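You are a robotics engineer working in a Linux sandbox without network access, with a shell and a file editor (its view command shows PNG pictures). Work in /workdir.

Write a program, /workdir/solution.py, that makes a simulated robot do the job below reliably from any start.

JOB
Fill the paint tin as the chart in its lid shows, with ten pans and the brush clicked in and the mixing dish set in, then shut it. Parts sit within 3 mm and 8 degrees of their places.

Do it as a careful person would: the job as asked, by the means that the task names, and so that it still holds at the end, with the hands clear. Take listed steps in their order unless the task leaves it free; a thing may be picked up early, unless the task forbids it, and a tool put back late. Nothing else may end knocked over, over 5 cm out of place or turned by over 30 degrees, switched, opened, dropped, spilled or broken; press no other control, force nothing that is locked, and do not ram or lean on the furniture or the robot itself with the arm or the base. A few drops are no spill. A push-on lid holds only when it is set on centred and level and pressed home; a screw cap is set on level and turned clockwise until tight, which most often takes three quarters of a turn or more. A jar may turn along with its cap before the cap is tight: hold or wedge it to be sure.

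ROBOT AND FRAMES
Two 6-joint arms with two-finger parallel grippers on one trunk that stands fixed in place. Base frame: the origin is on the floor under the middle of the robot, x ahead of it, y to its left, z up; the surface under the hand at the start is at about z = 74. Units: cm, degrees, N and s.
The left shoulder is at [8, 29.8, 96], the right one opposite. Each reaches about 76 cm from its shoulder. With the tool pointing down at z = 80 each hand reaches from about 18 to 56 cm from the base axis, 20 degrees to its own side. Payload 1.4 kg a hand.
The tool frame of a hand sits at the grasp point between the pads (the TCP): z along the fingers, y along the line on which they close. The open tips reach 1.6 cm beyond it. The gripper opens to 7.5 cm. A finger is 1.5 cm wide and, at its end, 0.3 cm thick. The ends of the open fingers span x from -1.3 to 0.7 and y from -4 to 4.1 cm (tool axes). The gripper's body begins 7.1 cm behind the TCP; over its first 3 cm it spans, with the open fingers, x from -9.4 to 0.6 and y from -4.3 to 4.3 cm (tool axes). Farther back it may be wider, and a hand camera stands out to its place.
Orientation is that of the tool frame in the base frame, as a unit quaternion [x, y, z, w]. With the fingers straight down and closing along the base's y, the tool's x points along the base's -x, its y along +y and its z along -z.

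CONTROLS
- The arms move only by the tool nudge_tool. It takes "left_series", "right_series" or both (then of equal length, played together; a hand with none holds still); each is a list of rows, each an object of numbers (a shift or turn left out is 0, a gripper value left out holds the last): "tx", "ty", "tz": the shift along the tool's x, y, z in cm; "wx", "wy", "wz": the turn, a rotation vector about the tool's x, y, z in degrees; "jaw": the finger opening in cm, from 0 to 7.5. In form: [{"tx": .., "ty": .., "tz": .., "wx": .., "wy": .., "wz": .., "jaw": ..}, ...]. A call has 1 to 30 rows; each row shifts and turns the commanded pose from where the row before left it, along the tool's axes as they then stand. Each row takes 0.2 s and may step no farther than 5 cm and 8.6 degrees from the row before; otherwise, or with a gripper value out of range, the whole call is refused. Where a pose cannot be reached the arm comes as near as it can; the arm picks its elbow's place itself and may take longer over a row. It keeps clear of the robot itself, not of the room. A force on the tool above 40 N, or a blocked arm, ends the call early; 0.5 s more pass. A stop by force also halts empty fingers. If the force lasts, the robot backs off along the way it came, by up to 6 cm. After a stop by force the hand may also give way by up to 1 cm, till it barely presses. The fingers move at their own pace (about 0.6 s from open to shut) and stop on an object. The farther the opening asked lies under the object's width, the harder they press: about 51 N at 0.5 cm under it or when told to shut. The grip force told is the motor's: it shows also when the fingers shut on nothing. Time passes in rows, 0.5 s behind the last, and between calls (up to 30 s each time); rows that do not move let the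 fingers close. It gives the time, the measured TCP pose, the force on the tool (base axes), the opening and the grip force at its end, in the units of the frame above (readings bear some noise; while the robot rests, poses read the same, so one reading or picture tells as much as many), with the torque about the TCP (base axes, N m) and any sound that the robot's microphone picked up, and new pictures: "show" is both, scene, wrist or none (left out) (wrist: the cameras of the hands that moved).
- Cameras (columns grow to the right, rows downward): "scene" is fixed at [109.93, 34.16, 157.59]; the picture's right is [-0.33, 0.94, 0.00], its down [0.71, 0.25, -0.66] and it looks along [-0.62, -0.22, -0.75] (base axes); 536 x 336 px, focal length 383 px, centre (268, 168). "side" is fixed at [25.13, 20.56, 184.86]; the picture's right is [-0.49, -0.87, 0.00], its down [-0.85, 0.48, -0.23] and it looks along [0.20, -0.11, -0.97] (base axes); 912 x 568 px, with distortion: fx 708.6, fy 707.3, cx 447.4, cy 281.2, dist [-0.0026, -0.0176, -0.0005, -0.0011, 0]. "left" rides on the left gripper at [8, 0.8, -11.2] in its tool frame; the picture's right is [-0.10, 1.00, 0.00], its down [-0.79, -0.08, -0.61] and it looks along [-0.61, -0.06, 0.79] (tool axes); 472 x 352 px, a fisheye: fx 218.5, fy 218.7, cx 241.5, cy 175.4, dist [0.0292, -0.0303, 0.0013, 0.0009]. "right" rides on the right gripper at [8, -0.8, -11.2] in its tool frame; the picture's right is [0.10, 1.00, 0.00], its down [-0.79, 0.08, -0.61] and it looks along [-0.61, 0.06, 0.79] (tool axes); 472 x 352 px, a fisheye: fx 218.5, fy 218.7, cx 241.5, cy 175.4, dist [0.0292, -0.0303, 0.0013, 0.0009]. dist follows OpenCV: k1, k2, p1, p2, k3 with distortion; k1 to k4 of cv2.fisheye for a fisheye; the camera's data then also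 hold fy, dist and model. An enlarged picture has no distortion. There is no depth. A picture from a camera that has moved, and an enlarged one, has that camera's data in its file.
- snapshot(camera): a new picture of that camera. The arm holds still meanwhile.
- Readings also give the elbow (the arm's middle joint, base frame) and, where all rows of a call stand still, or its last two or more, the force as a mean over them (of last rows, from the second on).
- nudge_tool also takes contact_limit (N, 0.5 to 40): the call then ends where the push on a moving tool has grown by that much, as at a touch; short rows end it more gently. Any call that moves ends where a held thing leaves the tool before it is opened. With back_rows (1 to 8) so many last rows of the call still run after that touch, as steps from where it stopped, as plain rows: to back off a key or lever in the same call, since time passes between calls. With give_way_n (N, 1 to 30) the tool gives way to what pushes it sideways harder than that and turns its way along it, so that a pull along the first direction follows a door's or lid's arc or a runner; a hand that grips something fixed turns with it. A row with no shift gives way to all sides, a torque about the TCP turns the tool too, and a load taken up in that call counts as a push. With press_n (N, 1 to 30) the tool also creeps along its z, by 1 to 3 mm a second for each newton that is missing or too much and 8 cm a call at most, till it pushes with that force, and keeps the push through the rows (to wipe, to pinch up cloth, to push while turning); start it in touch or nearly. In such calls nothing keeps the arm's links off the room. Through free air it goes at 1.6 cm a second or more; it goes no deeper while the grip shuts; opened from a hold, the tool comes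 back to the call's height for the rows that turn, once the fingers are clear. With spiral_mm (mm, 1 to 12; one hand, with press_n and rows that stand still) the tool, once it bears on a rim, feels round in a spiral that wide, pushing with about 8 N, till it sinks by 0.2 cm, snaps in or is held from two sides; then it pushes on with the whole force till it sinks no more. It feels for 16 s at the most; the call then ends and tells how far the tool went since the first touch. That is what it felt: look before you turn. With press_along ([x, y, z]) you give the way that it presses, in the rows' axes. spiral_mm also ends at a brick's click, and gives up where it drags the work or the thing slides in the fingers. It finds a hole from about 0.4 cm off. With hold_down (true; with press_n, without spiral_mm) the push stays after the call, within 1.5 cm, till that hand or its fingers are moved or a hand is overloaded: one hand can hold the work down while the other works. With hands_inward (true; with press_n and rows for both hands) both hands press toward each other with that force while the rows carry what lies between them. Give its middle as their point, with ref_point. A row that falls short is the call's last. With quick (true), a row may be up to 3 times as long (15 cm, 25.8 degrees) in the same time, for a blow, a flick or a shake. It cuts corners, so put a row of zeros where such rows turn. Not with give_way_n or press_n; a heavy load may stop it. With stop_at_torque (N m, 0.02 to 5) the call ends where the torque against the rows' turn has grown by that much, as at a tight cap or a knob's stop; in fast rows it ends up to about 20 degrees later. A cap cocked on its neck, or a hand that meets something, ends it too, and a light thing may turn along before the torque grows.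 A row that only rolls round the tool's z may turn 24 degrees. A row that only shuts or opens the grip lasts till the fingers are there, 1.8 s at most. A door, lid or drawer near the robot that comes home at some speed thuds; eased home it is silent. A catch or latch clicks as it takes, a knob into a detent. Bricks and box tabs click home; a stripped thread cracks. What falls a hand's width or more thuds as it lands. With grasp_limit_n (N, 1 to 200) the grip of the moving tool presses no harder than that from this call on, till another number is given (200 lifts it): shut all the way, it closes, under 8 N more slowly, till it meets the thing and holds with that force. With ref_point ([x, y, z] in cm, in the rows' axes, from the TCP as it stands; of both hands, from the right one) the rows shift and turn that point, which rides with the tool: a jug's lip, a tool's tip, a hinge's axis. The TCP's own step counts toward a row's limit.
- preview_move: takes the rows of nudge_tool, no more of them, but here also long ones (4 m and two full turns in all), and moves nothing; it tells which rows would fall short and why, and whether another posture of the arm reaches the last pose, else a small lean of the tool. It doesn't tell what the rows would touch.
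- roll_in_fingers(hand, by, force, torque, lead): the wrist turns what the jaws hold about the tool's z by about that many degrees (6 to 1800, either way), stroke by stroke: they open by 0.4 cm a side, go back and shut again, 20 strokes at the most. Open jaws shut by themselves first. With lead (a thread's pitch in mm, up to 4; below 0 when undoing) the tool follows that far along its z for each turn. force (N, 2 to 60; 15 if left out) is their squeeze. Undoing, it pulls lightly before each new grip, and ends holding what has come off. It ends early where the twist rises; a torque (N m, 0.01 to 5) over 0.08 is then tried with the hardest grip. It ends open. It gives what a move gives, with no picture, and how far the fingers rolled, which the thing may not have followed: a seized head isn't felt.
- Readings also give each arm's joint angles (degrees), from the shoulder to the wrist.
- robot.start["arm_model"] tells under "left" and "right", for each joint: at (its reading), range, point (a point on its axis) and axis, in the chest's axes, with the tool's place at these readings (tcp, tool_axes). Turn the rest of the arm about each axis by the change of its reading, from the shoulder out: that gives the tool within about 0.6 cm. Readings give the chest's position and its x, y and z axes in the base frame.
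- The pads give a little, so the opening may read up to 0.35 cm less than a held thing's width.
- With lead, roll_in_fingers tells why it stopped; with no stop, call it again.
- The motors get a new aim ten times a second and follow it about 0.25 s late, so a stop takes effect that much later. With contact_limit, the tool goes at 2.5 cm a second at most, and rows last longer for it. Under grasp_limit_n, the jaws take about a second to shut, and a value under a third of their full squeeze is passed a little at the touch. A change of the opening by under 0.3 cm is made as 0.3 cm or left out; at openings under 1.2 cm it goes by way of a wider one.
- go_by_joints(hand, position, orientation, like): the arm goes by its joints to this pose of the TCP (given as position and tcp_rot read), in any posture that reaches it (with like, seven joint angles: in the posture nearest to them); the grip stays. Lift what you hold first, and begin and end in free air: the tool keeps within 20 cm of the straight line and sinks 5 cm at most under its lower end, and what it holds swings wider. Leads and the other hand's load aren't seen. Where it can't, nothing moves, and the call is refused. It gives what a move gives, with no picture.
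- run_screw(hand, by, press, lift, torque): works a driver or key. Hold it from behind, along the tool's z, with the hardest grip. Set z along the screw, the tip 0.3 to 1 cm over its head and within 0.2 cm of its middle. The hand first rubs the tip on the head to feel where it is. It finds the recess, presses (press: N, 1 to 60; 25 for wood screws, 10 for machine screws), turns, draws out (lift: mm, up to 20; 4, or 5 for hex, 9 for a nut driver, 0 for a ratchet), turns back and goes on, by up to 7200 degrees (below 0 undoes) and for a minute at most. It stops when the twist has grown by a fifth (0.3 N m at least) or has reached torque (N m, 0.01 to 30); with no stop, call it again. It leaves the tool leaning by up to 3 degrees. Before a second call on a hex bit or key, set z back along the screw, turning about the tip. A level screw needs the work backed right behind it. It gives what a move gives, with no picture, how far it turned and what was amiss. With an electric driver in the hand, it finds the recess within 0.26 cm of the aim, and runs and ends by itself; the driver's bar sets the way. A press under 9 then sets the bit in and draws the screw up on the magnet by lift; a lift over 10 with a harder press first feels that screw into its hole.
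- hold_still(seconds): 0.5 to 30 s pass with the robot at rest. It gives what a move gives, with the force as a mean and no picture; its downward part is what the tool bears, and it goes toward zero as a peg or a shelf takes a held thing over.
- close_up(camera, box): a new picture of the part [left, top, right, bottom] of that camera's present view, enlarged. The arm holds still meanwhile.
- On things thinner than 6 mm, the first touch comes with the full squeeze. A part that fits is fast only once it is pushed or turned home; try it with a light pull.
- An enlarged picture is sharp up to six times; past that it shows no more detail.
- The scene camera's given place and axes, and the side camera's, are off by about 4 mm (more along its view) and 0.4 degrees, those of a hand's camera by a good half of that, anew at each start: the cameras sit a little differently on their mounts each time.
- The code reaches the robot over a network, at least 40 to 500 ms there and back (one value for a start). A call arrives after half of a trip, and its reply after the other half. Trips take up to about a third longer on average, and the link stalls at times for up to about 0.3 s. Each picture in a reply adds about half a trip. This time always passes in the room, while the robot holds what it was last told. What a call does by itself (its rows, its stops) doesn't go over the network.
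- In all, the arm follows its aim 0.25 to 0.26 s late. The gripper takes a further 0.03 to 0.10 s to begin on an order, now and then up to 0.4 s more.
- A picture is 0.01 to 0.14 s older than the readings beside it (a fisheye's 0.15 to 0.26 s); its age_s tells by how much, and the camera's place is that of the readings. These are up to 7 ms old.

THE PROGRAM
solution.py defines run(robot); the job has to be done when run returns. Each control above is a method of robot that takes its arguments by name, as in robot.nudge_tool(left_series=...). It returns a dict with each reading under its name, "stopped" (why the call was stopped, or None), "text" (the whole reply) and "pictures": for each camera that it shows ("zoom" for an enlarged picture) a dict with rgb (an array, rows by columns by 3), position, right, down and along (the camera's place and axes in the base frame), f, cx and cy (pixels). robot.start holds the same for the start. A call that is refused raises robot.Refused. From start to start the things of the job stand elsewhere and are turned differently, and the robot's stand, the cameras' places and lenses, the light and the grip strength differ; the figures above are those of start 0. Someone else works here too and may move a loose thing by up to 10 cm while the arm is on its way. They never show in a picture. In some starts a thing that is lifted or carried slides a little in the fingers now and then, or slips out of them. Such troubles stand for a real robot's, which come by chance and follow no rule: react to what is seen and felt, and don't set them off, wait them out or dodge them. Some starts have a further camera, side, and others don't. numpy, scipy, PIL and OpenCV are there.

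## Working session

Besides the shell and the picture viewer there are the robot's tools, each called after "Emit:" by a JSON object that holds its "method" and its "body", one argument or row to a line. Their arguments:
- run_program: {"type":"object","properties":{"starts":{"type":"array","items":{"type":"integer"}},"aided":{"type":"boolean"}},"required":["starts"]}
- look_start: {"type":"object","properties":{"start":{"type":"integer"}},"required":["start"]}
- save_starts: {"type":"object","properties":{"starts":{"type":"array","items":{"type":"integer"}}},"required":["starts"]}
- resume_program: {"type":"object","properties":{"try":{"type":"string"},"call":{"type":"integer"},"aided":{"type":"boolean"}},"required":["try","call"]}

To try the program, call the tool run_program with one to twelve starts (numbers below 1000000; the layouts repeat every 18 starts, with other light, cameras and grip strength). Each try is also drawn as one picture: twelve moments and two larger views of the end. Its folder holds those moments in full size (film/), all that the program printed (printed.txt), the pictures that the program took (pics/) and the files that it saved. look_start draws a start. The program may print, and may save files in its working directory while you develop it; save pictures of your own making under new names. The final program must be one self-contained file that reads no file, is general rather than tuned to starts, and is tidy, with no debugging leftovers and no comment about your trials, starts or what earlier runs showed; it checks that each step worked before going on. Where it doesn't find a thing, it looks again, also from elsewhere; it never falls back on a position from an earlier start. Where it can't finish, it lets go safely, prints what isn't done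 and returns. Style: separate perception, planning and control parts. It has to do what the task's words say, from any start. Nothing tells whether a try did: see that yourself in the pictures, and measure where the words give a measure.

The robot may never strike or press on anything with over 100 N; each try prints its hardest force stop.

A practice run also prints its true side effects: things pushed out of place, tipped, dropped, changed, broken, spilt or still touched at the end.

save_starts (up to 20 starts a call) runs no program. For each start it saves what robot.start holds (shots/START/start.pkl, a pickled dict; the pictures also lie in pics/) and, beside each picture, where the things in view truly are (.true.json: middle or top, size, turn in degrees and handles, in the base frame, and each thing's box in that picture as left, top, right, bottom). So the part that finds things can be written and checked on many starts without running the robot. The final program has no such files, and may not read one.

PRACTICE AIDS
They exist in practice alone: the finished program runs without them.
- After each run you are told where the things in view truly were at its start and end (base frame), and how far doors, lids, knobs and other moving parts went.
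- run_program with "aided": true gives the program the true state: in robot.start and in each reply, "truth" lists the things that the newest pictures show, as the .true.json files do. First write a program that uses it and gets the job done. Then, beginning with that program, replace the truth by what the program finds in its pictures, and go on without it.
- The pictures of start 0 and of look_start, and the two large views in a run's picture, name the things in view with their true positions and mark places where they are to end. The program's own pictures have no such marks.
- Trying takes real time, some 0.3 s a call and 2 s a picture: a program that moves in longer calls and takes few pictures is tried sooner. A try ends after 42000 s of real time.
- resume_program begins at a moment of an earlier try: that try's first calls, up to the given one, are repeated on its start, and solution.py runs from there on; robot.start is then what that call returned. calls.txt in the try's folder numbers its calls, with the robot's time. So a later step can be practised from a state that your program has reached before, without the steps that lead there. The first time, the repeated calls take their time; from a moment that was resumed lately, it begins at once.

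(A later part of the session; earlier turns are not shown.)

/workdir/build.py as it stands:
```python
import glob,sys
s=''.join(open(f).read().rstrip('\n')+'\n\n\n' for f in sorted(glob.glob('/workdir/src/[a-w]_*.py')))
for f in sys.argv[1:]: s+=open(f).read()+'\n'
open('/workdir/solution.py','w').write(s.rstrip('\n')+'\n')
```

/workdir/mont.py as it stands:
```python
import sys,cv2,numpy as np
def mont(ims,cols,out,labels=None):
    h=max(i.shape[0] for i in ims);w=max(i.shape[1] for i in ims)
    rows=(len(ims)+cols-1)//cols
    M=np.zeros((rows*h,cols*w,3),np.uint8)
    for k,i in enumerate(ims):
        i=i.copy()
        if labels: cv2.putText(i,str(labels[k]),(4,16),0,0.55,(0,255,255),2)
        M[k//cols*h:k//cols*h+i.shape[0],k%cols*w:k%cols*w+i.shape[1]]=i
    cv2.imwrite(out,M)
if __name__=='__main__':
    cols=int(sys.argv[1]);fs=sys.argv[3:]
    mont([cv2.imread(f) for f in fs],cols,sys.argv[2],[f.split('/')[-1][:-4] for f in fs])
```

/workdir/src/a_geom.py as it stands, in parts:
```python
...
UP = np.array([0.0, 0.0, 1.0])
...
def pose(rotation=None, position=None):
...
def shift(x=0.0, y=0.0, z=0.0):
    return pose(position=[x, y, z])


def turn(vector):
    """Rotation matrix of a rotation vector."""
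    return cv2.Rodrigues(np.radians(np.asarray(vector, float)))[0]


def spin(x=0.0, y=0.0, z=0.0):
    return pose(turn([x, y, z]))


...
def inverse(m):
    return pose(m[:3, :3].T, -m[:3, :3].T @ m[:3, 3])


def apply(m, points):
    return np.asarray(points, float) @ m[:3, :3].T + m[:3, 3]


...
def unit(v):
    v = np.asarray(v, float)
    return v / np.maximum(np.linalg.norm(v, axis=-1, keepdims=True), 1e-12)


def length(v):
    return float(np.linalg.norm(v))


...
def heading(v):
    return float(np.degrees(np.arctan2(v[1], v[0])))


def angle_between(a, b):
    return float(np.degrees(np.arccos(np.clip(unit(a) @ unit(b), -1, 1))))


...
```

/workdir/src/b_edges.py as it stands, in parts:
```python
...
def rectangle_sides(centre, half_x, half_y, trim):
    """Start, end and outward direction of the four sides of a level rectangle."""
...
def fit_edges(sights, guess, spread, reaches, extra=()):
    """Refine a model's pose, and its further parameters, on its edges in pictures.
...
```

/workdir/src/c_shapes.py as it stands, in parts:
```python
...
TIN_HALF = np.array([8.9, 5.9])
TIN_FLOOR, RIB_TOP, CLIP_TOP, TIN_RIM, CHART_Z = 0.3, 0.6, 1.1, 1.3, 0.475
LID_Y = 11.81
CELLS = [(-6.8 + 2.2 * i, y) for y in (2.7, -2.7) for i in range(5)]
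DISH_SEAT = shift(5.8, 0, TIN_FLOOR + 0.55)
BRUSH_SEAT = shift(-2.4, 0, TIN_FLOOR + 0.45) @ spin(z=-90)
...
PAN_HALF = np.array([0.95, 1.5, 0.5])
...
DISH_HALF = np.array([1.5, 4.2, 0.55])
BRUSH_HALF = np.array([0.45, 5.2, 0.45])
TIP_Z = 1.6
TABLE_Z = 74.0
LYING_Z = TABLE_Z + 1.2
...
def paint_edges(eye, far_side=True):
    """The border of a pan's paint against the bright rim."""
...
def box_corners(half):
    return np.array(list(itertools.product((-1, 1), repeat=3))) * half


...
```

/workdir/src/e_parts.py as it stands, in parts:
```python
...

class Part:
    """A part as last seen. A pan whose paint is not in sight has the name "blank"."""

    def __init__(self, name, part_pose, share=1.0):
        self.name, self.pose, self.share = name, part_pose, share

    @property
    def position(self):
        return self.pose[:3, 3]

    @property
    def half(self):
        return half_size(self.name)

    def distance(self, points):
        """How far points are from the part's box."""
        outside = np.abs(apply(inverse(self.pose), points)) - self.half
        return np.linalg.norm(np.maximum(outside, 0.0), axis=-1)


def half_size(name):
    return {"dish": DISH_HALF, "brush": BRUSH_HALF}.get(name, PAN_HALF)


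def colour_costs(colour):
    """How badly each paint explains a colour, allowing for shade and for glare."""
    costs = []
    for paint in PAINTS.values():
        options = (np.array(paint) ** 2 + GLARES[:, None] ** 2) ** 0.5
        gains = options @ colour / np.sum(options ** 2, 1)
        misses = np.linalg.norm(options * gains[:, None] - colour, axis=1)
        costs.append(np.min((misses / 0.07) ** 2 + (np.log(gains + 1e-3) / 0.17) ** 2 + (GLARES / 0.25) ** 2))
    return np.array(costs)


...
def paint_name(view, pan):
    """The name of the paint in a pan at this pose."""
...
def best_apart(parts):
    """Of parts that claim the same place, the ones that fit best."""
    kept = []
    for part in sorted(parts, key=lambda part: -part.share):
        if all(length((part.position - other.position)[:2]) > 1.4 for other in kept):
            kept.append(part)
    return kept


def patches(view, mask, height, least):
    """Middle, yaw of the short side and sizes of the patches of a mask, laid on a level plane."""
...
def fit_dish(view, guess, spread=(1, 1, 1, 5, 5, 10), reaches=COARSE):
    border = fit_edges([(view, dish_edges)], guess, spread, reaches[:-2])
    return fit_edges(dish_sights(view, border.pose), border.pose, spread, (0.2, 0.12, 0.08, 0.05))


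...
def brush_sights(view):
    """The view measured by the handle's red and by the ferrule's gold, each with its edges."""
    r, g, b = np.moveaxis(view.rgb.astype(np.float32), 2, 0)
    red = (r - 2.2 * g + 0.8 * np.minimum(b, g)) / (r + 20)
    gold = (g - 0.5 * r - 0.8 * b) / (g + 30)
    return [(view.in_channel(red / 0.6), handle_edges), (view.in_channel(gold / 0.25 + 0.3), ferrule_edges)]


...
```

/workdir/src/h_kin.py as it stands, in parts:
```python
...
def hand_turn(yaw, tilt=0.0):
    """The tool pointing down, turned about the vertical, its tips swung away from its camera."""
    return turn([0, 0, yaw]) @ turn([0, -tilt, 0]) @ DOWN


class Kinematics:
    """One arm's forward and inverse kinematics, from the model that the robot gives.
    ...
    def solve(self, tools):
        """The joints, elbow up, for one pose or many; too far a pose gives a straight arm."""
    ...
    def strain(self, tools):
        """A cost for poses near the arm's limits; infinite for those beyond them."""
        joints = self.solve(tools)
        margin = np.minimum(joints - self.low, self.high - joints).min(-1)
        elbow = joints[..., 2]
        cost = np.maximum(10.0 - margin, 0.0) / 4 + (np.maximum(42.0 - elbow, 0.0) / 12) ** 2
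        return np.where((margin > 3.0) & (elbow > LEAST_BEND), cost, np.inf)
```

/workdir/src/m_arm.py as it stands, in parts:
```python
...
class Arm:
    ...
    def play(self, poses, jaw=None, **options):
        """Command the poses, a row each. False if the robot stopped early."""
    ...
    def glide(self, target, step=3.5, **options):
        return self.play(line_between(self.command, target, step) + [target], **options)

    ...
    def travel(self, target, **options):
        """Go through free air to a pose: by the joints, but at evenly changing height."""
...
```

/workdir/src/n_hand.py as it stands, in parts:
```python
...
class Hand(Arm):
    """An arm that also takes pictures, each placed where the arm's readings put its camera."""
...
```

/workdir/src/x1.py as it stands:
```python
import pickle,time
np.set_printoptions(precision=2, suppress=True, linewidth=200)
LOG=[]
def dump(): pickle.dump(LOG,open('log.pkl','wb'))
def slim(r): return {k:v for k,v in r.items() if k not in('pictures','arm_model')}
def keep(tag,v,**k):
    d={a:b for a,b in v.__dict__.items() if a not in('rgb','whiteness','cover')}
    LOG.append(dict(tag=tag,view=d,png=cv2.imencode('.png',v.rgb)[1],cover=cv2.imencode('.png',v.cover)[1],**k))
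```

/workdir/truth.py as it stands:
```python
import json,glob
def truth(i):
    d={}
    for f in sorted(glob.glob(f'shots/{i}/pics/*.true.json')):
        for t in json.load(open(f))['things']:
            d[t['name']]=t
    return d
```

```bash
cd /workdir; python3 - <<'EOF'
s=open('src/e_parts.py').read()
a=s.index("class Part:"); b=s.index("def colour_costs")
s=s[:a]+'''class Part:
    """A part as last seen. A pan whose paint is not in sight has the name "blank"."""

    def __init__(self, name, part_pose, share=1.0, half=None):
        self.name, self.pose, self.share = name, part_pose, share
        self.half = {"dish": DISH_HALF, "brush": BRUSH_HALF}.get(name, PAN_HALF) if half is None else half

    @property
    def position(self):
        return self.pose[:3, 3]

    @property
    def corners(self):
        return apply(self.pose, box_corners(self.half))

    @property
    def upright(self):
        return self.pose[2, 2] > 0.62

    def at(self, part_pose):
        return Part(self.name, part_pose, self.share, self.half)

    def apart(self, place):
        """The level distance of the part's middle from a place."""
        return length((self.position - place)[:2])

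    def distance(self, points):
        """How far points are from the part's box."""
        outside = np.abs(apply(inverse(self.pose), points)) - self.half
        return np.linalg.norm(np.maximum(outside, 0.0), axis=-1)


'''+s[b:]
s=s.replace("if all(length((part.position - other.position)[:2]) > 1.4 for other in kept):","if all(part.apart(other.position) > 1.4 for other in kept):")
open('src/e_parts.py','w').write(s)
EOF
cat > src/f_refit.py <<'EOF'
# =============================================================================
# Perception: measuring a known part anew, where it lies or in the fingers
# =============================================================================

FINE = (0.15, 0.1, 0.06, 0.04, 0.03)


def fit_part(view, part, spread, reaches, pan_model=pan_edges):
    """The fit of a part's edges, starting from where the part is taken to be."""
    if part.name == "dish":
        return fit_dish(view, part.pose, spread, reaches)
    if part.name == "brush":
        return fit_edges(brush_sights(view), part.pose, np.multiply(spread, [1, 1, 1, 1, 0.001, 1]), reaches)
    facing = part.name != "blank" and unit(apply(inverse(part.pose), view.position))[2] > 0.1
    return fit_edges([(view, pan_model if facing else pan_outline)], part.pose, spread, reaches)


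def refit_part(view, part, starts, spread, enough, pan_model=pan_edges):
    """The part as a view shows it, searched from a few starting poses; None if none fits."""
    best = None
    for start in starts:
        for reaches in (FINE, (0.5, 0.35, 0.25) + FINE):
            fit = fit_part(view, part.at(part.pose @ start), spread, reaches, pan_model)
            if fit.count > 25 and (best is None or fit.share > best.share):
                best = fit
        if best is not None and best.share > enough + 0.2:
            break
    return Part(part.name, best.pose, best.share) if best is not None and best.share > enough else None


def refit_lying(view, part):
    starts = [shift()] + [shift(*(0.6 * sign * axis)) for axis in np.eye(3) for sign in (-1, 1)]
    return refit_part(view, part, starts, [1, 1, 1, 4, 4, 5], 0.5 if part.name == "brush" else 0.6)


def refit_held(view, part):
    """A held part; it may have slid along the pads or turned about the line on which they close."""
    if part.name in ("dish", "brush"):
        spread = [0.1, 0.8, 0.4, 8, 1.5, 1.5]
        starts = [shift(y=y) @ spin(x=pitch) for y, pitch in ((0, 0), (0, 8), (0, -8), (0.8, 0), (-0.8, 0))]
        return refit_part(view, part, starts, spread, 0.5)
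    bare = copy.copy(view)
    bare.cover = np.zeros_like(view.cover)
    starts = [shift(), shift(z=-0.3), spin(y=15), spin(y=-15), shift(x=0.4), shift(x=-0.4)]
    return refit_part(bare, part, starts, [0.4, 0.1, 0.4, 1.5, 10, 1.5], 0.65, held_pan_edges)


def refit_seated(view, part):
    """A part in the tin, where only its top stands out from its neighbours."""
    if part.name in ("dish", "brush"):
        return refit_part(view, part, [shift()], [0.5, 0.5, 0.5, 4, 4, 4], 0.45)
    found = refit_part(view, part, [shift()], [0.5, 0.5, 0.5, 4, 4, 4], 0.55, lambda eye, _: paint_edges(eye))
    return found if found is not None and paint_name(view, found.pose) == part.name else None
EOF
cat > src/g_scene.py <<'EOF'
# =============================================================================
# Perception: what is known of the table
# =============================================================================


class Scene:
    """The tin, the loose parts and the parts already in the tin, as last seen."""

    def __init__(self):
        self.tin, self.raised, self.chart = None, 0.0, None
        self.loose, self.seated = [], set()
        self.fence = None

    @property
    def seats(self):
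        """Each part's pose in the tin, in the order of the leaflet: two rows, dish, brush."""
        seats = {}
        for row in (range(5), range(5, 10)):
            for i in sorted(row, key=lambda i: length(apply(self.tin, [*CELLS[i], 0])[:2])):
                seats[self.chart[i]] = shift(*CELLS[i], TIN_FLOOR + PAN_HALF[2])
        return {**seats, "dish": DISH_SEAT, "brush": BRUSH_SEAT}

    def get(self, name):
        return max((part for part in self.loose if part.name == name), key=lambda part: part.share, default=None)

    def missing(self):
        return [name for name in self.seats if name not in self.seated and self.get(name) is None]

    def forget(self, part):
        self.loose = [other for other in self.loose if other.name != part.name or other.apart(part.position) > 3.0]

    def on_tin(self, place, margin):
        x, y, _ = apply(inverse(self.tin), place)
        return abs(x) < TIN_HALF[0] + margin and abs(y - TIN_HALF[1]) < 2 * TIN_HALF[1] + margin

    def absorb(self, parts, tin_too=False):
        """Take in newly seen parts; those on the tin only if asked, and never the chart's patches."""
        for part in parts:
            if part.name in self.seated or self.on_tin(part.position, 0.0) and not (
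                    tin_too and part.name != "blank" and part.share > 0.75 and not self.is_patch(part)):
                continue
            if part.name == "blank" and any(other.name != "blank" and other.distance(part.position) < 1.5
                                            for other in self.loose):
                continue
            self.loose = [other for other in self.loose if other.apart(part.position) >
                          (5.0 if other.name == part.name != "blank" else 1.5 + (other.name == "blank"))]
            self.loose.append(part)

    def is_patch(self, part):
        if part.name not in self.chart:
            return False
        x, y = CELLS[self.chart.index(part.name)]
        return part.apart(apply(self.tin, [x, LID_Y + y, CHART_Z])) < 1.0 and part.share < 0.9

    def seated_parts(self):
        return [Part(name, self.tin @ seat) for name, seat in self.seats.items() if name in self.seated]

    def obstacles(self, part):
        """Boxes that the fingers have to keep clear of when they take a part."""
        boxes = [other for other in self.loose if other.name != "blank" and other.apart(part.position) > 1.0]
        for middle in (0.0, LID_Y):
            for a, b, _ in rectangle_sides([0, middle, TIN_RIM / 2], *(TIN_HALF - 0.15), 0.0):
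                half = np.abs(b - a) / 2 + [0.15, 0.15, TIN_RIM / 2]
                boxes.append(Part("wall", self.tin @ pose(position=(a + b) / 2), half=half))
        return [box for box in boxes + self.seated_parts() if box.distance(part.position) < 8.0]

    def set_fence(self):
        """Take the strip in which the parts lie as known ground; the leaflet stands beyond it."""
        points = np.concatenate([part.corners for part in self.loose if part.name in self.seats])[:, :2]
        middle, (a, b), angle = cv2.minAreaRect(points.astype(np.float32))
        normal = turn([0, 0, angle + 90 * (a > b)])[:, 0]
        normal *= np.sign(normal[:2] @ middle)
        self.fence = normal, float(np.max(points @ normal[:2])) + 1.5
EOF
cat > src/i_grasp.py <<'EOF'
# =============================================================================
# Planning: how to take a part, and where to put it down on the way
# =============================================================================

HOVER = 5.0
TILTS = (-26, -18, -10, -3, 4, 11, 18, 25, 32, 38)
DETOUR_COST = 7.0
LEAFLET_SLOPE = 0.27

# Outer points of the gripper's body, its camera and the wrist, in the tool's frame.
HAND_POINTS = np.array([[x, y, -7.1] for x in (-9.4, 0.6) for y in (-4.3, 4.3)]
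                       + [[10.0, y, z] for y in (-3.0, 3.0) for z in (-10.0, -14.0)]
                       + [[13.0, 0.0, -16.6], [-9.0, -4.0, -17.0], [-9.0, 4.0, -17.0]])


def carried(poses, points):
    """Points as each of many poses carries them."""
    return points @ np.swapaxes(poses[..., :3, :3], -1, -2) + poses[..., None, :3, 3]


def beyond_fence(fence, tools):
    """How far the hand reaches into the space where the leaflet may stand."""
    if fence is None:
        return np.zeros(np.shape(tools)[:-2])
    points = carried(tools, HAND_POINTS)
    return np.maximum((points @ fence[0] - fence[1] - LEAFLET_SLOPE * (points[..., 2] - TABLE_Z)).max(-1), 0.0)


def finger_points(opening, ups=(0.0, 0.5, 1.0, 1.6)):
    return np.array([[x, side * (opening / 2 + y), TIP_Z - up] for up in ups for side in (-1, 1)
                     for x in (-0.6 - 0.75 * up, 0.6) for y in (0.0, 0.28 + 0.18 * up)])


def grasp_tool(tilt, lean, opening, depth):
    """The tool round the origin, closing along y, with its lowest corner a depth below."""
    level = pose(hand_turn(0, tilt)) @ shift(0.1 - np.clip(tilt / 70, -0.5, 0.55), 0, -TIP_Z)
    lowest = apply(spin(x=lean) @ level, finger_points(opening, (0.0,)))[:, 2].min()
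    return spin(x=lean) @ shift(z=-(depth + lowest) / np.cos(np.radians(lean))) @ level


class Grasp:
    """A way to take a part. tool is in the part's frame; lying has z up and y across the fingers."""

    def __init__(self, lying, width, depth, tilt, lean=0.0, twist=0.0, fits_seat=False):
        self.lying, self.width, self.tilt, self.lean, self.fits_seat = lying, width, tilt, lean, fits_seat
        twisted = np.radians(abs(twist))
        self.opening = width / np.cos(twisted) + 1.3 * np.tan(twisted) + (1.7 if width > 1.5 else 0.9)
        self.tool = lying @ spin(z=twist) @ grasp_tool(tilt, lean, self.opening, depth)
        self.cost = ((tilt - 6) / 24) ** 2 + (lean / 9) ** 2 + (twist / 20) ** 2

    def miss(self, part, tool):
        """How far a tool is from this grasp, as a share of what may be allowed."""
        error = (tool[:3, 3] - (part.pose @ self.tool)[:3, 3]) @ (part.pose @ self.lying)[:3, :3]
        return float(np.max(np.abs(error) / [0.25, 0.45 if self.width > 1.5 else 0.2, 0.12]))


def grasps_of(part):
    """All the ways to take a part as it lies."""
    if part.name == "brush":
        return [Grasp(shift(y=-0.9) @ spin(z=yaw), 0.9, 0.36, tilt, lean, fits_seat=True)
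                for yaw in (-90, 90) for tilt in TILTS[1:-2] for lean in range(-32, 33, 4)]
    axis = int(np.argmax(np.abs(part.pose[2, :3])))
    up = np.eye(3)[axis] * np.sign(part.pose[2, axis])
    grasps = []
    for across, sign in itertools.product({0, 1, 2} - {axis}, (-1, 1)):
        closing, width = np.eye(3)[across] * sign, 2 * part.half[across]
        if width > 6.0:
            continue
        lying = pose(np.column_stack([np.cross(closing, up), closing, up]))
        if up[2] > 0 and across == (part.name != "dish"):
            grasps += [Grasp(lying, width, part.half[2] - 0.46, tilt, fits_seat=True) for tilt in TILTS]
        if up[2] > 0 or across == 1 or axis == 1:
            grasps += [Grasp(lying, width, min(part.half[axis] - 0.22, 0.35), tilt, lean, twist) for tilt in TILTS
                       for lean in (-10, 0, 10) for twist in ((-36, -18, 0, 18, 36) if tilt > 30 else (0,))]
    return grasps


def pose_cost(kin, tools, fence=None):
    """The cost of bringing the tool down to each of these poses."""
    return ((kin.strain(tools) + kin.strain(shift(z=HOVER) @ tools)) / 2
            + (beyond_fence(fence, tools) / 2.0) ** 2)


def take_costs(kin, scene, part, grasps):
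    tools = part.pose @ np.array([grasp.tool for grasp in grasps])
    fingers = carried(tools, np.array([finger_points(grasp.opening) for grasp in grasps]))
    ground = part.corners[:, 2].min()
    costs = pose_cost(kin, tools, scene.fence) + [grasp.cost for grasp in grasps]
    costs += (np.maximum(ground + 0.05 - fingers[..., 2].min(-1), 0.0) / 0.07) ** 2
    costs += (np.maximum(ground + 3.5 - carried(tools, HAND_POINTS)[..., 2].min(-1), 0.0) / 0.3) ** 2
    for box in scene.obstacles(part):
        costs += (np.maximum(0.5 - box.distance(fingers).min(-1), 0.0) / 0.13) ** 2
    return costs


def seat_choices(name, seat, tool):
    """The poses in the tin that count as seated for a part held by this tool (in its frame)."""
    if name == "brush":
        roll = np.degrees(np.arctan2(-tool[0, 2], -tool[2, 2]))
        return [(seat @ spin(y=lean - roll), (lean / 7) ** 2) for lean in (0, -7, 7, -14, 14)]
    return [(seat, 0.0), (seat @ spin(z=180), 0.0)]


def plan_seat(kin, scene, name, tool):
    """The cost and the pose in the tin of the best way to seat a part held by this tool."""
    seats, costs = zip(*seat_choices(name, scene.seats[name], tool))
    costs = pose_cost(kin, scene.tin @ np.array(seats) @ tool) + costs
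    return costs.min(), seats[int(costs.argmin())]


def seat_costs(kin, scene, name, grasps):
    return np.array([plan_seat(kin, scene, name, grasp.tool)[0] + ((grasp.tilt - 5) / 24) ** 2
                     if grasp.fits_seat and name in scene.seats else np.inf for grasp in grasps])


def righting_turns(grasp, part):
    """The turns about the closing line that a hand can give a toppled pan toward upright."""
    paint = grasp.lying[2, :3]
    wanted = np.degrees(np.arctan2(-paint[0], paint[2]))
    turns = [grasp.tilt - tilt for tilt in TILTS]
    return [angle for angle in turns if abs(angle) >= 62 or (abs(wanted) < 120 and angle * np.sign(wanted) >= 44)
            and abs(paint[1]) < 0.5] if abs(wanted) > 120 else [a for a in turns if a * np.sign(wanted) >= 44]


def plan_grasp(kin, scene, part, direct=True):
    """The cost of the best grasp of a part, the grasp, and whether it leads straight to the seat."""
    grasps = grasps_of(part)
    if not part.upright:
        grasps = [grasp for grasp in grasps if righting_turns(grasp, part)] or grasps
    onward = seat_costs(kin, scene, part.name, grasps) if direct else np.full(len(grasps), np.inf)
    costs = take_costs(kin, scene, part, grasps) + np.minimum(onward, DETOUR_COST)
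    best = int(np.argmin(costs))
    return costs[best], grasps[best], bool(onward[best] < DETOUR_COST)


def free_places(scene):
    """Places among the parts that nothing known is near."""
    normal, far = scene.fence
    along = np.cross(UP, normal)
    middle = scene.tin[:3, 3] @ along
    places = np.array([normal * (far - back) + along * (middle + side) + LYING_Z * UP
                       for back in np.arange(6.0, 36.0, 2.5) for side in np.arange(-30.0, 30.1, 2.5)])
    clear = np.array([not scene.on_tin(place, 5.5) for place in places])
    for part in scene.loose:
        clear &= part.distance(places) > (4.0 if part.name == "blank" else 5.0)
    return places[clear]


def plan_set_downs(kin, kins, scene, name, holds):
    """Tool poses, best first, that put a part down where one of the arms can take it to its seat.

    holds lists the tool's possible poses in the frame of the part lying upright.
    """
    places = free_places(scene)
    lies = np.array([pose(turn([0, 0, yaw]), place) for place in places for yaw in range(0, 360, 15)])
    grasps = [grasp for grasp in grasps_of(Part(name, shift())) if grasp.fits_seat and not grasp.lean]
    onward = np.full(len(lies), 30.0)
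    for other in kins:
        for grasp, cost in zip(grasps, seat_costs(other, scene, name, grasps)):
            if cost < DETOUR_COST:
                onward = np.minimum(onward, cost + grasp.cost + pose_cost(other, lies @ grasp.tool, scene.fence))
    back = scene.fence[1] - lies[:, :3, 3] @ scene.fence[0]
    onward += ((back - 16.0) / 10.0) ** 2 + np.linalg.norm((lies - scene.tin)[:, :2, 3], axis=1) / 40.0
    costs = np.array([onward + pose_cost(kin, lies @ hold, scene.fence) for hold in holds])
    plans = []
    while len(plans) < 8 and np.isfinite(costs).any():
        hold, lie = np.unravel_index(np.argmin(costs), costs.shape)
        plans.append((lies[lie], holds[hold]))
        costs[:, np.linalg.norm((lies - lies[lie])[:, :2, 3], axis=1) < 3.0] = np.inf
    return plans
EOF
cat >> dev.py <<'EOF'
def dbg(*a): pass
SHORT=lambda n:{'mixing':'dish','pocket':'brush'}.get(n.split()[0],n.split()[0])
CHART='yellow orange red pink purple blue teal green brown black'.split()
def true_scene(T):
    sc=Scene(); t=T['paint tin']; sc.tin=pose(turn([0,0,t['yaw']]),np.array(t['centre'])-[0,0,.6]); sc.chart=CHART
    sc.loose=[Part(SHORT(k),pose(turn([0,0,t['yaw']-90*('pocket' in k)]),t['centre'])) for k,t in T.items() if 'pan' in k or 'dish' in k or 'pocket' in k]
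    sc.set_fence(); return sc
EOF
cat > t21.py <<'EOF'
from dev import *
import time
st=pickle.load(open('shots/3/start.pkl','rb'))
K={h:Kinematics(st,h) for h in('left','right')}
for s in range(18):
    sc=true_scene(truth(s)); out=f'{s:2d} fence {heading(sc.fence[0]):.0f} {sc.fence[1]:.1f} |'; t0=time.time(); nd=0
    for n in sc.seats:
        p=sc.get(n); (c,g,d),h=min(((plan_grasp(k,sc,p),h) for h,k in K.items()),key=lambda r:r[0][0])
        if d and c<4: nd+=1; continue
        out+=f' {n}:{h[0]}{"D" if d else "S"}{c:.0f}/t{g.tilt}l{g.lean:.0f}'
        if not d and np.isfinite(c):
            P=plan_set_downs(K[h],K.values(),sc,n,[g.tool])
            if P: q=p.at(P[0][0]); r=min((plan_grasp(k,sc,q) for k in K.values()),key=lambda r:r[0]); out+=f'>{r[0]:.0f}{"" if r[2] else "!!"}'
            else: out+='>none'
    print(out,nd,round(time.time()-t0))
EOF
python3 t21.py
```

```text
 0 fence -5 70.3 | orange:rS8/t32l0>0 brown:lSinf/t-26l-10 dish:lS10/t38l0>0 9 1
 1 fence 45 68.9 | 12 1
 2 fence -5 70.3 | green:lS12/t38l-10>0 11 1
 3 fence -1 65.4 | red:lS8/t25l0>0 orange:rD5/t38l0 brown:rS8/t32l0>0 teal:rS8/t25l0>0 brush:lD6/t-18l16 7 1
 4 fence -3 69.5 | orange:rS7/t4l0>2 brown:rS8/t25l0>0 teal:rS10/t38l0>0 dish:lS9/t4l10>0 8 1
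 5 fence -1 64.9 | teal:rS8/t32l0>0 11 1
 6 fence 2 67.9 | orange:rS9/t38l0>0 11 1
 7 fence 4 73.1 | red:lS10/t32l10>0 purple:lS8/t25l0>0 10 1
 8 fence 3 78.3 | orange:lSinf/t-26l-10 brown:rS8/t32l0>2 dish:lSinf/t-26l0 brush:lD9/t18l-24 8 1
 9 fence 3 71.1 | blue:lD5/t38l0 teal:rS7/t18l0>3 brown:rS8/t25l0>1 9 1
10 fence -2 64.6 | brush:lD4/t-10l16 11 1
11 fence 2 71.9 | yellow:lS10/t38l0>0 orange:rS10/t38l0>0 black:lS9/t38l0>0 9 1
12 fence 5 69.0 | orange:rS8/t25l0>0 brown:rS11/t38l-10>0 10 1
13 fence 1 71.7 | orange:rS8/t32l0>1 teal:lSinf/t-26l-10 dish:lS10/t38l0>0 9 1
14 fence -0 68.5 | orange:rS9/t38l0>1 brown:rS9/t32l0>1 teal:rS8/t32l0>1 blue:rS7/t4l0>1 dish:lS9/t25l10>0 7 1
15 fence 5 70.1 | orange:rS7/t18l0>1 brown:lS12/t38l10>0 teal:rS11/t38l10>1 9 1
16 fence -6 62.5 | orange:rS8/t25l0>0 11 1
17 fence 2 71.7 | orange:rS7/t4l0>1 brown:lSinf/t-26l-10 teal:rS8/t32l0>1 9 1
```

```bash
cd /workdir; cat > t22.py <<'EOF'
from dev import *
st=pickle.load(open('shots/3/start.pkl','rb'))
K={h:Kinematics(st,h) for h in('left','right')}
k=K['left']; print(k.shoulder,k.links,k.straight,k.offset,k.wrist)
R=np.arange(50,80,.1)
for t in(0,20,30,38,42,45,48,52,56):
    print(t,[round(R[np.isfinite(k.strain(np.array([shift(6+r,30,75.3)@spin(z=tw)@grasp_tool(t,l,4,.25) for r in R])))].max(),1) for tw,l in((0,0),(20,-10),(40,-15),(60,-20),(90,-20))])
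for s in range(18):
    sc=true_scene(truth(s)); 
    print(s,[(p.name,round(min(p.apart(k.shoulder) for k in K.values()),1)) for p in sc.loose if min(p.apart(k.shoulder) for k in K.values())>62],end=' ')
EOF
python3 t22.py | sed 's/np.float64//g'
cat > e.py <<'EOF'
def run(robot):
    a=Hand(robot,'left'); a.travel(pose(hand_turn(-20,10),[40,10,92]),jaw=4.5)
    for t in (30,44,50,56,62,68):
        T=pose(hand_turn(-35,t),[57,-7,88]); a.travel(T)
        prev=None
        for z in np.arange(86,73,-.5):
            ok=a.play([shift(z=z-88)@T]*2)
            lagz=a.tool[2,3]-z
            if z==84: base=lagz
            if z<84 and (lagz>base+.9 or not ok): break
        print(t,z,a.tool[:3,3],angle_between(a.tool[:3,2],-UP),a.force,a.reply['stopped'])
        a.play([a.command],show='scene' if t in(44,56) else 'none'); a.glide(T)
EOF
python3 build.py src/x1.py e.py; python3 -c "
from dev import *
st=pickle.load(open('shots/0/start.pkl','rb')); k=Kinematics(st,'left')
for t in (30,44,50,56,62,68): print(t,[k.solve(pose(hand_turn(-35,t),[57,-7,z])).round() for z in(88,75)])
for s in range(18): print(s,[(p.name,round(p.apart([57,-7,0]))) for p in true_scene(truth(s)).loose if p.apart([52,-4,0])<13],truth(s)['paint tin']['centre'][:2])
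"
```

```text
[ 6. 30. 96.] [26.401677976977144, 25.21920696612008, 7.407935800207201] 13.75982218441034 2.0012494935338694 [ -4.393   0.002 -16.628]
30 [array([36., 74., 14., 62., 91.,  1.]), array([36., 88., 14., 48., 91.,  1.])]
44 [array([36., 58., 50., 28., 91.,  1.]), array([36., 68., 60.,  8., 91.,  1.])]
50 [array([36., 52., 64., 14., 91.,  1.]), array([36., 65., 70., -5., 91.,  1.])]
56 [array([36., 48., 75.,  1., 91.,  1.]), array([ 36.,  64.,  78., -18.,  91.,   1.])]
62 [array([ 36.,  46.,  83., -12.,  91.,   1.]), array([ 36.,  64.,  84., -30.,  91.,   1.])]
68 [array([ 36.,  46.,  90., -24.,  91.,   0.]), array([ 36.,  65.,  88., -41.,  91.,   0.])]
0 [('orange', 3), ('blue', 7)] [43.9, 14.4]
1 [('pink', 14)] [31.2, 26.7]
2 [('teal', 3)] [44.2, 6.5]
3 [('pink', 16), ('blue', 11), ('brown', 6), ('white', 11)] [41.1, 19.2]
4 [('pink', 14), ('brown', 1)] [51.7, 12.9]
5 [('orange', 7), ('blue', 16), ('teal', 5)] [39.6, 10.4]
6 [('teal', 5)] [41.7, 12.4]
7 [('orange', 14), ('blue', 14), ('teal', 4), ('brown', 1)] [44.6, 6.8]
8 [('pink', 12)] [47.2, 9.3]
9 [('orange', 4), ('pink', 15)] [52.9, 8.9]
10 [('orange', 12), ('pink', 14), ('blue', 13), ('brown', 4)] [43.0, 14.1]
11 [('orange', 7), ('purple', 12)] [39.3, -6.7]
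12 [('orange', 2), ('pink', 5), ('blue', 15)] [44.2, 9.9]
13 [('orange', 5)] [47.7, 9.2]
14 [('orange', 7), ('pink', 16), ('teal', 5)] [50.7, 9.1]
15 [('brown', 6)] [48.5, 7.0]
16 [('orange', 3), ('pink', 11)] [48.5, 2.0]
17 [('pink', 16), ('blue', 11), ('teal', 4)] [48.5, 12.0]Traceback (most recent call last):
  File "/workdir/t22.py", line 7, in <module>
    print(t,[round(R[np.isfinite(k.strain(np.array([shift(6+r,30,75.3)@spin(z=tw)@grasp_tool(t,l,4,.25) for r in R])))].max(),1) for tw,l in((0,0),(20,-10),(40,-15),(60,-20),(90,-20))])
                   ~~~~~~~~~~~~~~~~~~~~~~~~~~~~~~~~~~~~~~~~~~~~~~~~~~~~~~~~~~~~~~~~~~~~~~~~~~~~~~~~~~~~~~~~~~~~~~~~~~~~~~~~^^
    return umr_maximum(a, axis, None, out, keepdims, initial, where)
ValueError: zero-size array to reduction operation maximum which has no identity
```

```bash
cd /workdir; sed -i 's/R=np.arange(50,80,.1)/R=np.arange(30,80,.1)/' t22.py; python3 t22.py | sed 's/np.float64//g'; sed -i 's/\[57,-7,88\]/[57,-2,88]/; s/hand_turn(-35,t)/hand_turn(-32,t)/' e.py; python3 build.py src/x1.py e.py
```

```text
[ 6. 30. 96.] [26.401677976977144, 25.21920696612008, 7.407935800207201] 13.75982218441034 2.0012494935338694 [ -4.393   0.002 -16.628]
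0 [(49.0), (50.5), (53.8), (58.4), (62.2)]
20 [(57.8), (59.0), (61.0), (63.4), (62.4)]
30 [(62.1), (63.0), (64.3), (65.4), (61.7)]
38 [(65.4), (66.1), (66.7), (66.7), (60.9)]
42 [(67.1), (67.6), (67.8), (67.2), (60.2)]
45 [(68.2), (68.7), (68.6), (67.6), (59.7)]
48 [(69.3), (69.7), (69.3), (67.9), (59.1)]
52 [(70.7), (70.9), (70.2), (68.3), (58.2)]
56 [(72.0), (72.1), (71.0), (68.6), (57.1)]
0 [('dish', 62.3), ('green', 63.1), ('brown', 66.9)] 1 [] 2 [('green', 65.5)] 3 [] 4 [('teal', 62.3)] 5 [] 6 [] 7 [('red', 62.0)] 8 [('dish', 65.7), ('orange', 68.3), ('brush', 63.4)] 9 [] 10 [] 11 [('yellow', 63.5), ('orange', 63.0), ('black', 62.2)] 12 [('brown', 65.1)] 13 [('teal', 66.0)] 14 [('orange', 62.4)] 15 [('teal', 65.3)] 16 [] 17 [('brown', 66.1)] 
```

Emit:
{"method": "run_program", "body": {
  "starts": [1],
  "aided": true
}}

```text
start 1: the program ran to its end; ended at 68 s after 62 calls; force stops 0; side effects: none; picture: runs/023_start1/film.png
truly, at the start (base frame, cm): paint tin middle [31.2, 26.7, 75.4], turned 45.0 degrees; mixing dish middle [15.8, 64.7, 75.3], turned 59.0 degrees; yellow paint pan middle [32.7, 53.4, 75.3], turned 112.0 degrees; orange paint pan middle [52.2, 25.1, 75.3], turned 36.0 degrees; red paint pan middle [11.3, 45.8, 75.3], turned -145.0 degrees; pink paint pan middle [51.5, 6.3, 75.3], turned 147.0 degrees; purple paint pan middle [14.6, 55.9, 75.3], turned 131.0 degrees; blue paint pan middle [44.2, 12.3, 75.3], turned 122.0 degrees; teal paint pan middle [66.6, 26.4, 75.3], turned 21.0 degrees; green paint pan middle [12.2, 51.9, 75.3], turned -122.0 degrees; brown paint pan middle [54.6, 38.2, 75.3], turned -179.0 degrees; black paint pan middle [19.6, 55.9, 75.3], turned 144.0 degrees; pocket brush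 middle [25.2, 64.5, 75.8], turned -46.0 degrees; paint tin lid middle [22.9, 35.0, 75.4], turned to 180.0 degrees (shut 0.0, open 180.0); grey work mat middle [43.9, 33.6, 74.4], turned -46.0 degrees; grey paint pan middle [27.7, 50.3, 75.3], turned -35.0 degrees
truly, at the end (base frame, cm): paint tin middle [31.2, 26.7, 75.4], turned 45.0 degrees; mixing dish middle [15.8, 64.7, 75.3], turned 59.0 degrees; yellow paint pan middle [32.7, 53.4, 75.3], turned 112.0 degrees; orange paint pan middle [52.2, 25.1, 75.3], turned 36.0 degrees; red paint pan middle [11.3, 45.8, 75.3], turned -145.0 degrees; pink paint pan middle [51.5, 6.3, 75.3], turned 147.0 degrees; purple paint pan middle [14.6, 55.9, 75.3], turned 131.0 degrees; blue paint pan middle [44.2, 12.3, 75.3], turned 122.0 degrees; teal paint pan middle [66.6, 26.4, 75.3], turned 21.0 degrees; green paint pan middle [12.2, 51.9, 75.3], turned -122.0 degrees; brown paint pan middle [54.6, 38.2, 75.3], turned -179.0 degrees; black paint pan middle [19.6, 55.9, 75.3], turned 144.0 degrees; pocket brush middle [25.2, 64.5, 75.8], turned -46.0 degrees; white paint pan middle [59.4, 7.1, 75.3], turned -47.0 degrees; grey work mat middle [43.9, 33.6, 74.4], turned -46.0 degrees; paint tin lid middle [22.9, 35.0, 75.4], turned to 180.0 degrees (shut 0.0, open 180.0)
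truly, parts that move: paint tin lid turns from 0 (shut) to 180 (open) degrees: 180 at the start, 180 to 180 on the way, 180 at the end
30 83.5 [45.25 10.31 92.81] 13.67631168196691 [-5.   2.8 -2.1] None
44 83.5 [45.29 10.31 92.83] 13.678681310312506 [-0.2  0.3  0.9] None
50 83.5 [45.63 10.11 92.85] 14.63008051640905 [-0.1  0.5 -0.6] None
56 83.5 [45.85  9.98 92.83] 15.223798590836262 [ 4.3 -0.8  2.6] None
62 83.5 [45.82 10.05 92.78] 15.223798590836262 [1.6 0.  1.3] None
68 83.5 [45.79 10.06 92.76] 15.11316040634056 [ 2.2 -2.   1.7] None
```

```bash
cd /workdir; head -12 runs/023_start1/calls.txt | cut -c1-300; sed -i "s/    a=Hand(robot,'left'); /    Hand(robot,'right').travel(pose(hand_turn(-40,0),[24,-44,100])); a=Hand(robot,'left'); /; s/a.travel(T)/a.travel(T) or print(a.reply['text'])/" e.py; python3 build.py src/x1.py e.py
```

```text
1 2.3 s nudge_tool
2 3.4 s go_by_joints
3 5.0 s nudge_tool
4 6.1 s go_by_joints
5 7.1 s nudge_tool
6 8.2 s nudge_tool
7 9.3 s nudge_tool
8 10.3 s nudge_tool
9 11.4 s nudge_tool
10 12.4 s nudge_tool
11 13.5 s nudge_tool
12 14.5 s nudge_tool
```

Emit:
{"method": "run_program", "body": {
  "starts": [1],
  "aided": true
}}

```text
start 1: the program ran to its end; ended at 192 s after 145 calls; force stops 0; side effects: none; picture: runs/024_start1/film.png
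truly, at the start (base frame, cm): paint tin middle [31.2, 26.7, 75.4], turned 45.0 degrees; mixing dish middle [15.8, 64.7, 75.3], turned 59.0 degrees; yellow paint pan middle [32.7, 53.4, 75.3], turned 112.0 degrees; orange paint pan middle [52.2, 25.1, 75.3], turned 36.0 degrees; red paint pan middle [11.3, 45.8, 75.3], turned -145.0 degrees; pink paint pan middle [51.5, 6.3, 75.3], turned 147.0 degrees; purple paint pan middle [14.6, 55.9, 75.3], turned 131.0 degrees; blue paint pan middle [44.2, 12.3, 75.3], turned 122.0 degrees; teal paint pan middle [66.6, 26.4, 75.3], turned 21.0 degrees; green paint pan middle [12.2, 51.9, 75.3], turned -122.0 degrees; brown paint pan middle [54.6, 38.2, 75.3], turned -179.0 degrees; black paint pan middle [19.6, 55.9, 75.3], turned 144.0 degrees; pocket brush middle [25.2, 64.5, 75.8], turned -46.0 degrees; paint tin lid middle [22.9, 35.0, 75.4], turned to 180.0 degrees (shut 0.0, open 180.0); grey work mat middle [43.9, 33.6, 74.4], turned -46.0 degrees; grey paint pan middle [27.7, 50.3, 75.3], turned -35.0 degrees
truly, at the end (base frame, cm): paint tin middle [31.2, 26.7, 75.4], turned 45.0 degrees; mixing dish middle [15.8, 64.7, 75.3], turned 59.0 degrees; yellow paint pan middle [32.7, 53.4, 75.3], turned 112.0 degrees; orange paint pan middle [52.2, 25.1, 75.3], turned 36.0 degrees; red paint pan middle [11.3, 45.8, 75.3], turned -145.0 degrees; pink paint pan middle [51.5, 6.3, 75.3], turned 147.0 degrees; purple paint pan middle [14.6, 55.9, 75.3], turned 131.0 degrees; blue paint pan middle [44.2, 12.3, 75.3], turned 122.0 degrees; teal paint pan middle [66.6, 26.4, 75.3], turned 21.0 degrees; green paint pan middle [12.2, 51.9, 75.3], turned -122.0 degrees; brown paint pan middle [54.6, 38.2, 75.3], turned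 -179.0 degrees; black paint pan middle [19.6, 55.9, 75.3], turned 144.0 degrees; pocket brush middle [25.2, 64.5, 75.8], turned -46.0 degrees; white paint pan middle [59.4, 7.1, 75.3], turned -47.0 degrees; grey work mat middle [43.9, 33.6, 74.4], turned -46.0 degrees
truly, parts that move: paint tin lid turns from 0 (shut) to 180 (open) degrees: 180 at the start, 180 to 180 on the way, 180 at the end
clock: 13.1
left_position: [56.39, -0.82, 89.11]
left_tcp_rot: [0.248, 0.934, -0.066, 0.249]
left_contact_force: [0.4, -1.1, 1.0]
left_moment: [0.01, 0.0, -0.06]
left_grip_width: 4.49
left_gripper_force: 0.2
left_joint angles: [31.6, 68.9, 0.0, 19.6, 61.8, 90.8, 1.5]
left_elbow: [28.72, 16.1, 105.52]
right_position: [24.17, -44.23, 100.07]
right_tcp_rot: [0.344, 0.939, -0.005, 0.001]
right_contact_force: [2.4, -0.2, 1.1]
right_moment: [-0.06, 0.01, -0.03]
right_grip_width: 7.51
right_gripper_force: 0.1
right_joint angles: [-38.1, 0.4, 0.0, 99.5, 79.9, 90.5, 2.1]
right_elbow: [7.71, -31.3, 122.42]
chest position: [-0.0, -0.01, 95.99]
chest axes: [[1.0, 0.0, 0.0], [0.0, 1.0, 0.0], [0.0, 0.0, 1.0]]
30 81.0 [56.91 -1.53 80.48] 29.13742066266334 [ 6.5 -3.6  0.6] None
44 80.0 [57.19 -2.06 81.81] 45.09473115453588 [ 0.7 -0.6  2.3] None
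50 74.0 [58.01 -2.68 76.77] 53.18649376769075 [-2.6  2.7  4.5] None
56 74.0 [57.91 -2.51 76.7 ] 59.218554003217754 [-5.6  3.   5.3] None
62 75.0 [56.98 -2.02 77.39] 61.87618429194392 [-7.1  4.2 11.2] None
68 76.5 [56.95 -1.99 78.85] 67.3320474756526 [-11.6   6.6  17. ] None
```

```bash
cd /workdir; ls runs/024_start1/pics runs/024_start1/film; python3 -c "
import cv2,glob
from mont import mont
f=sorted(glob.glob('runs/024_start1/pics/*scene.png'))
mont([cv2.resize(cv2.imread(x)[20:240,60:330],None,fx=2.5,fy=2.5,interpolation=cv2.INTER_CUBIC) for x in f[-2:]],2,'v/m.png')"
```

```text
runs/024_start1/film:
00_0s.png
01_18s.png
02_32s.png
03_50s.png
04_62s.png
05_80s.png
06_91s.png
07_110s.png
08_124s.png
09_147s.png
10_165s.png
11_192s.png

runs/024_start1/pics:
000_left.json
000_left.png
000_right.json
000_right.png
000_scene.json
000_scene.png
000_side.json
000_side.png
043_scene.json
043_scene.png
113_scene.json
113_scene.png
```

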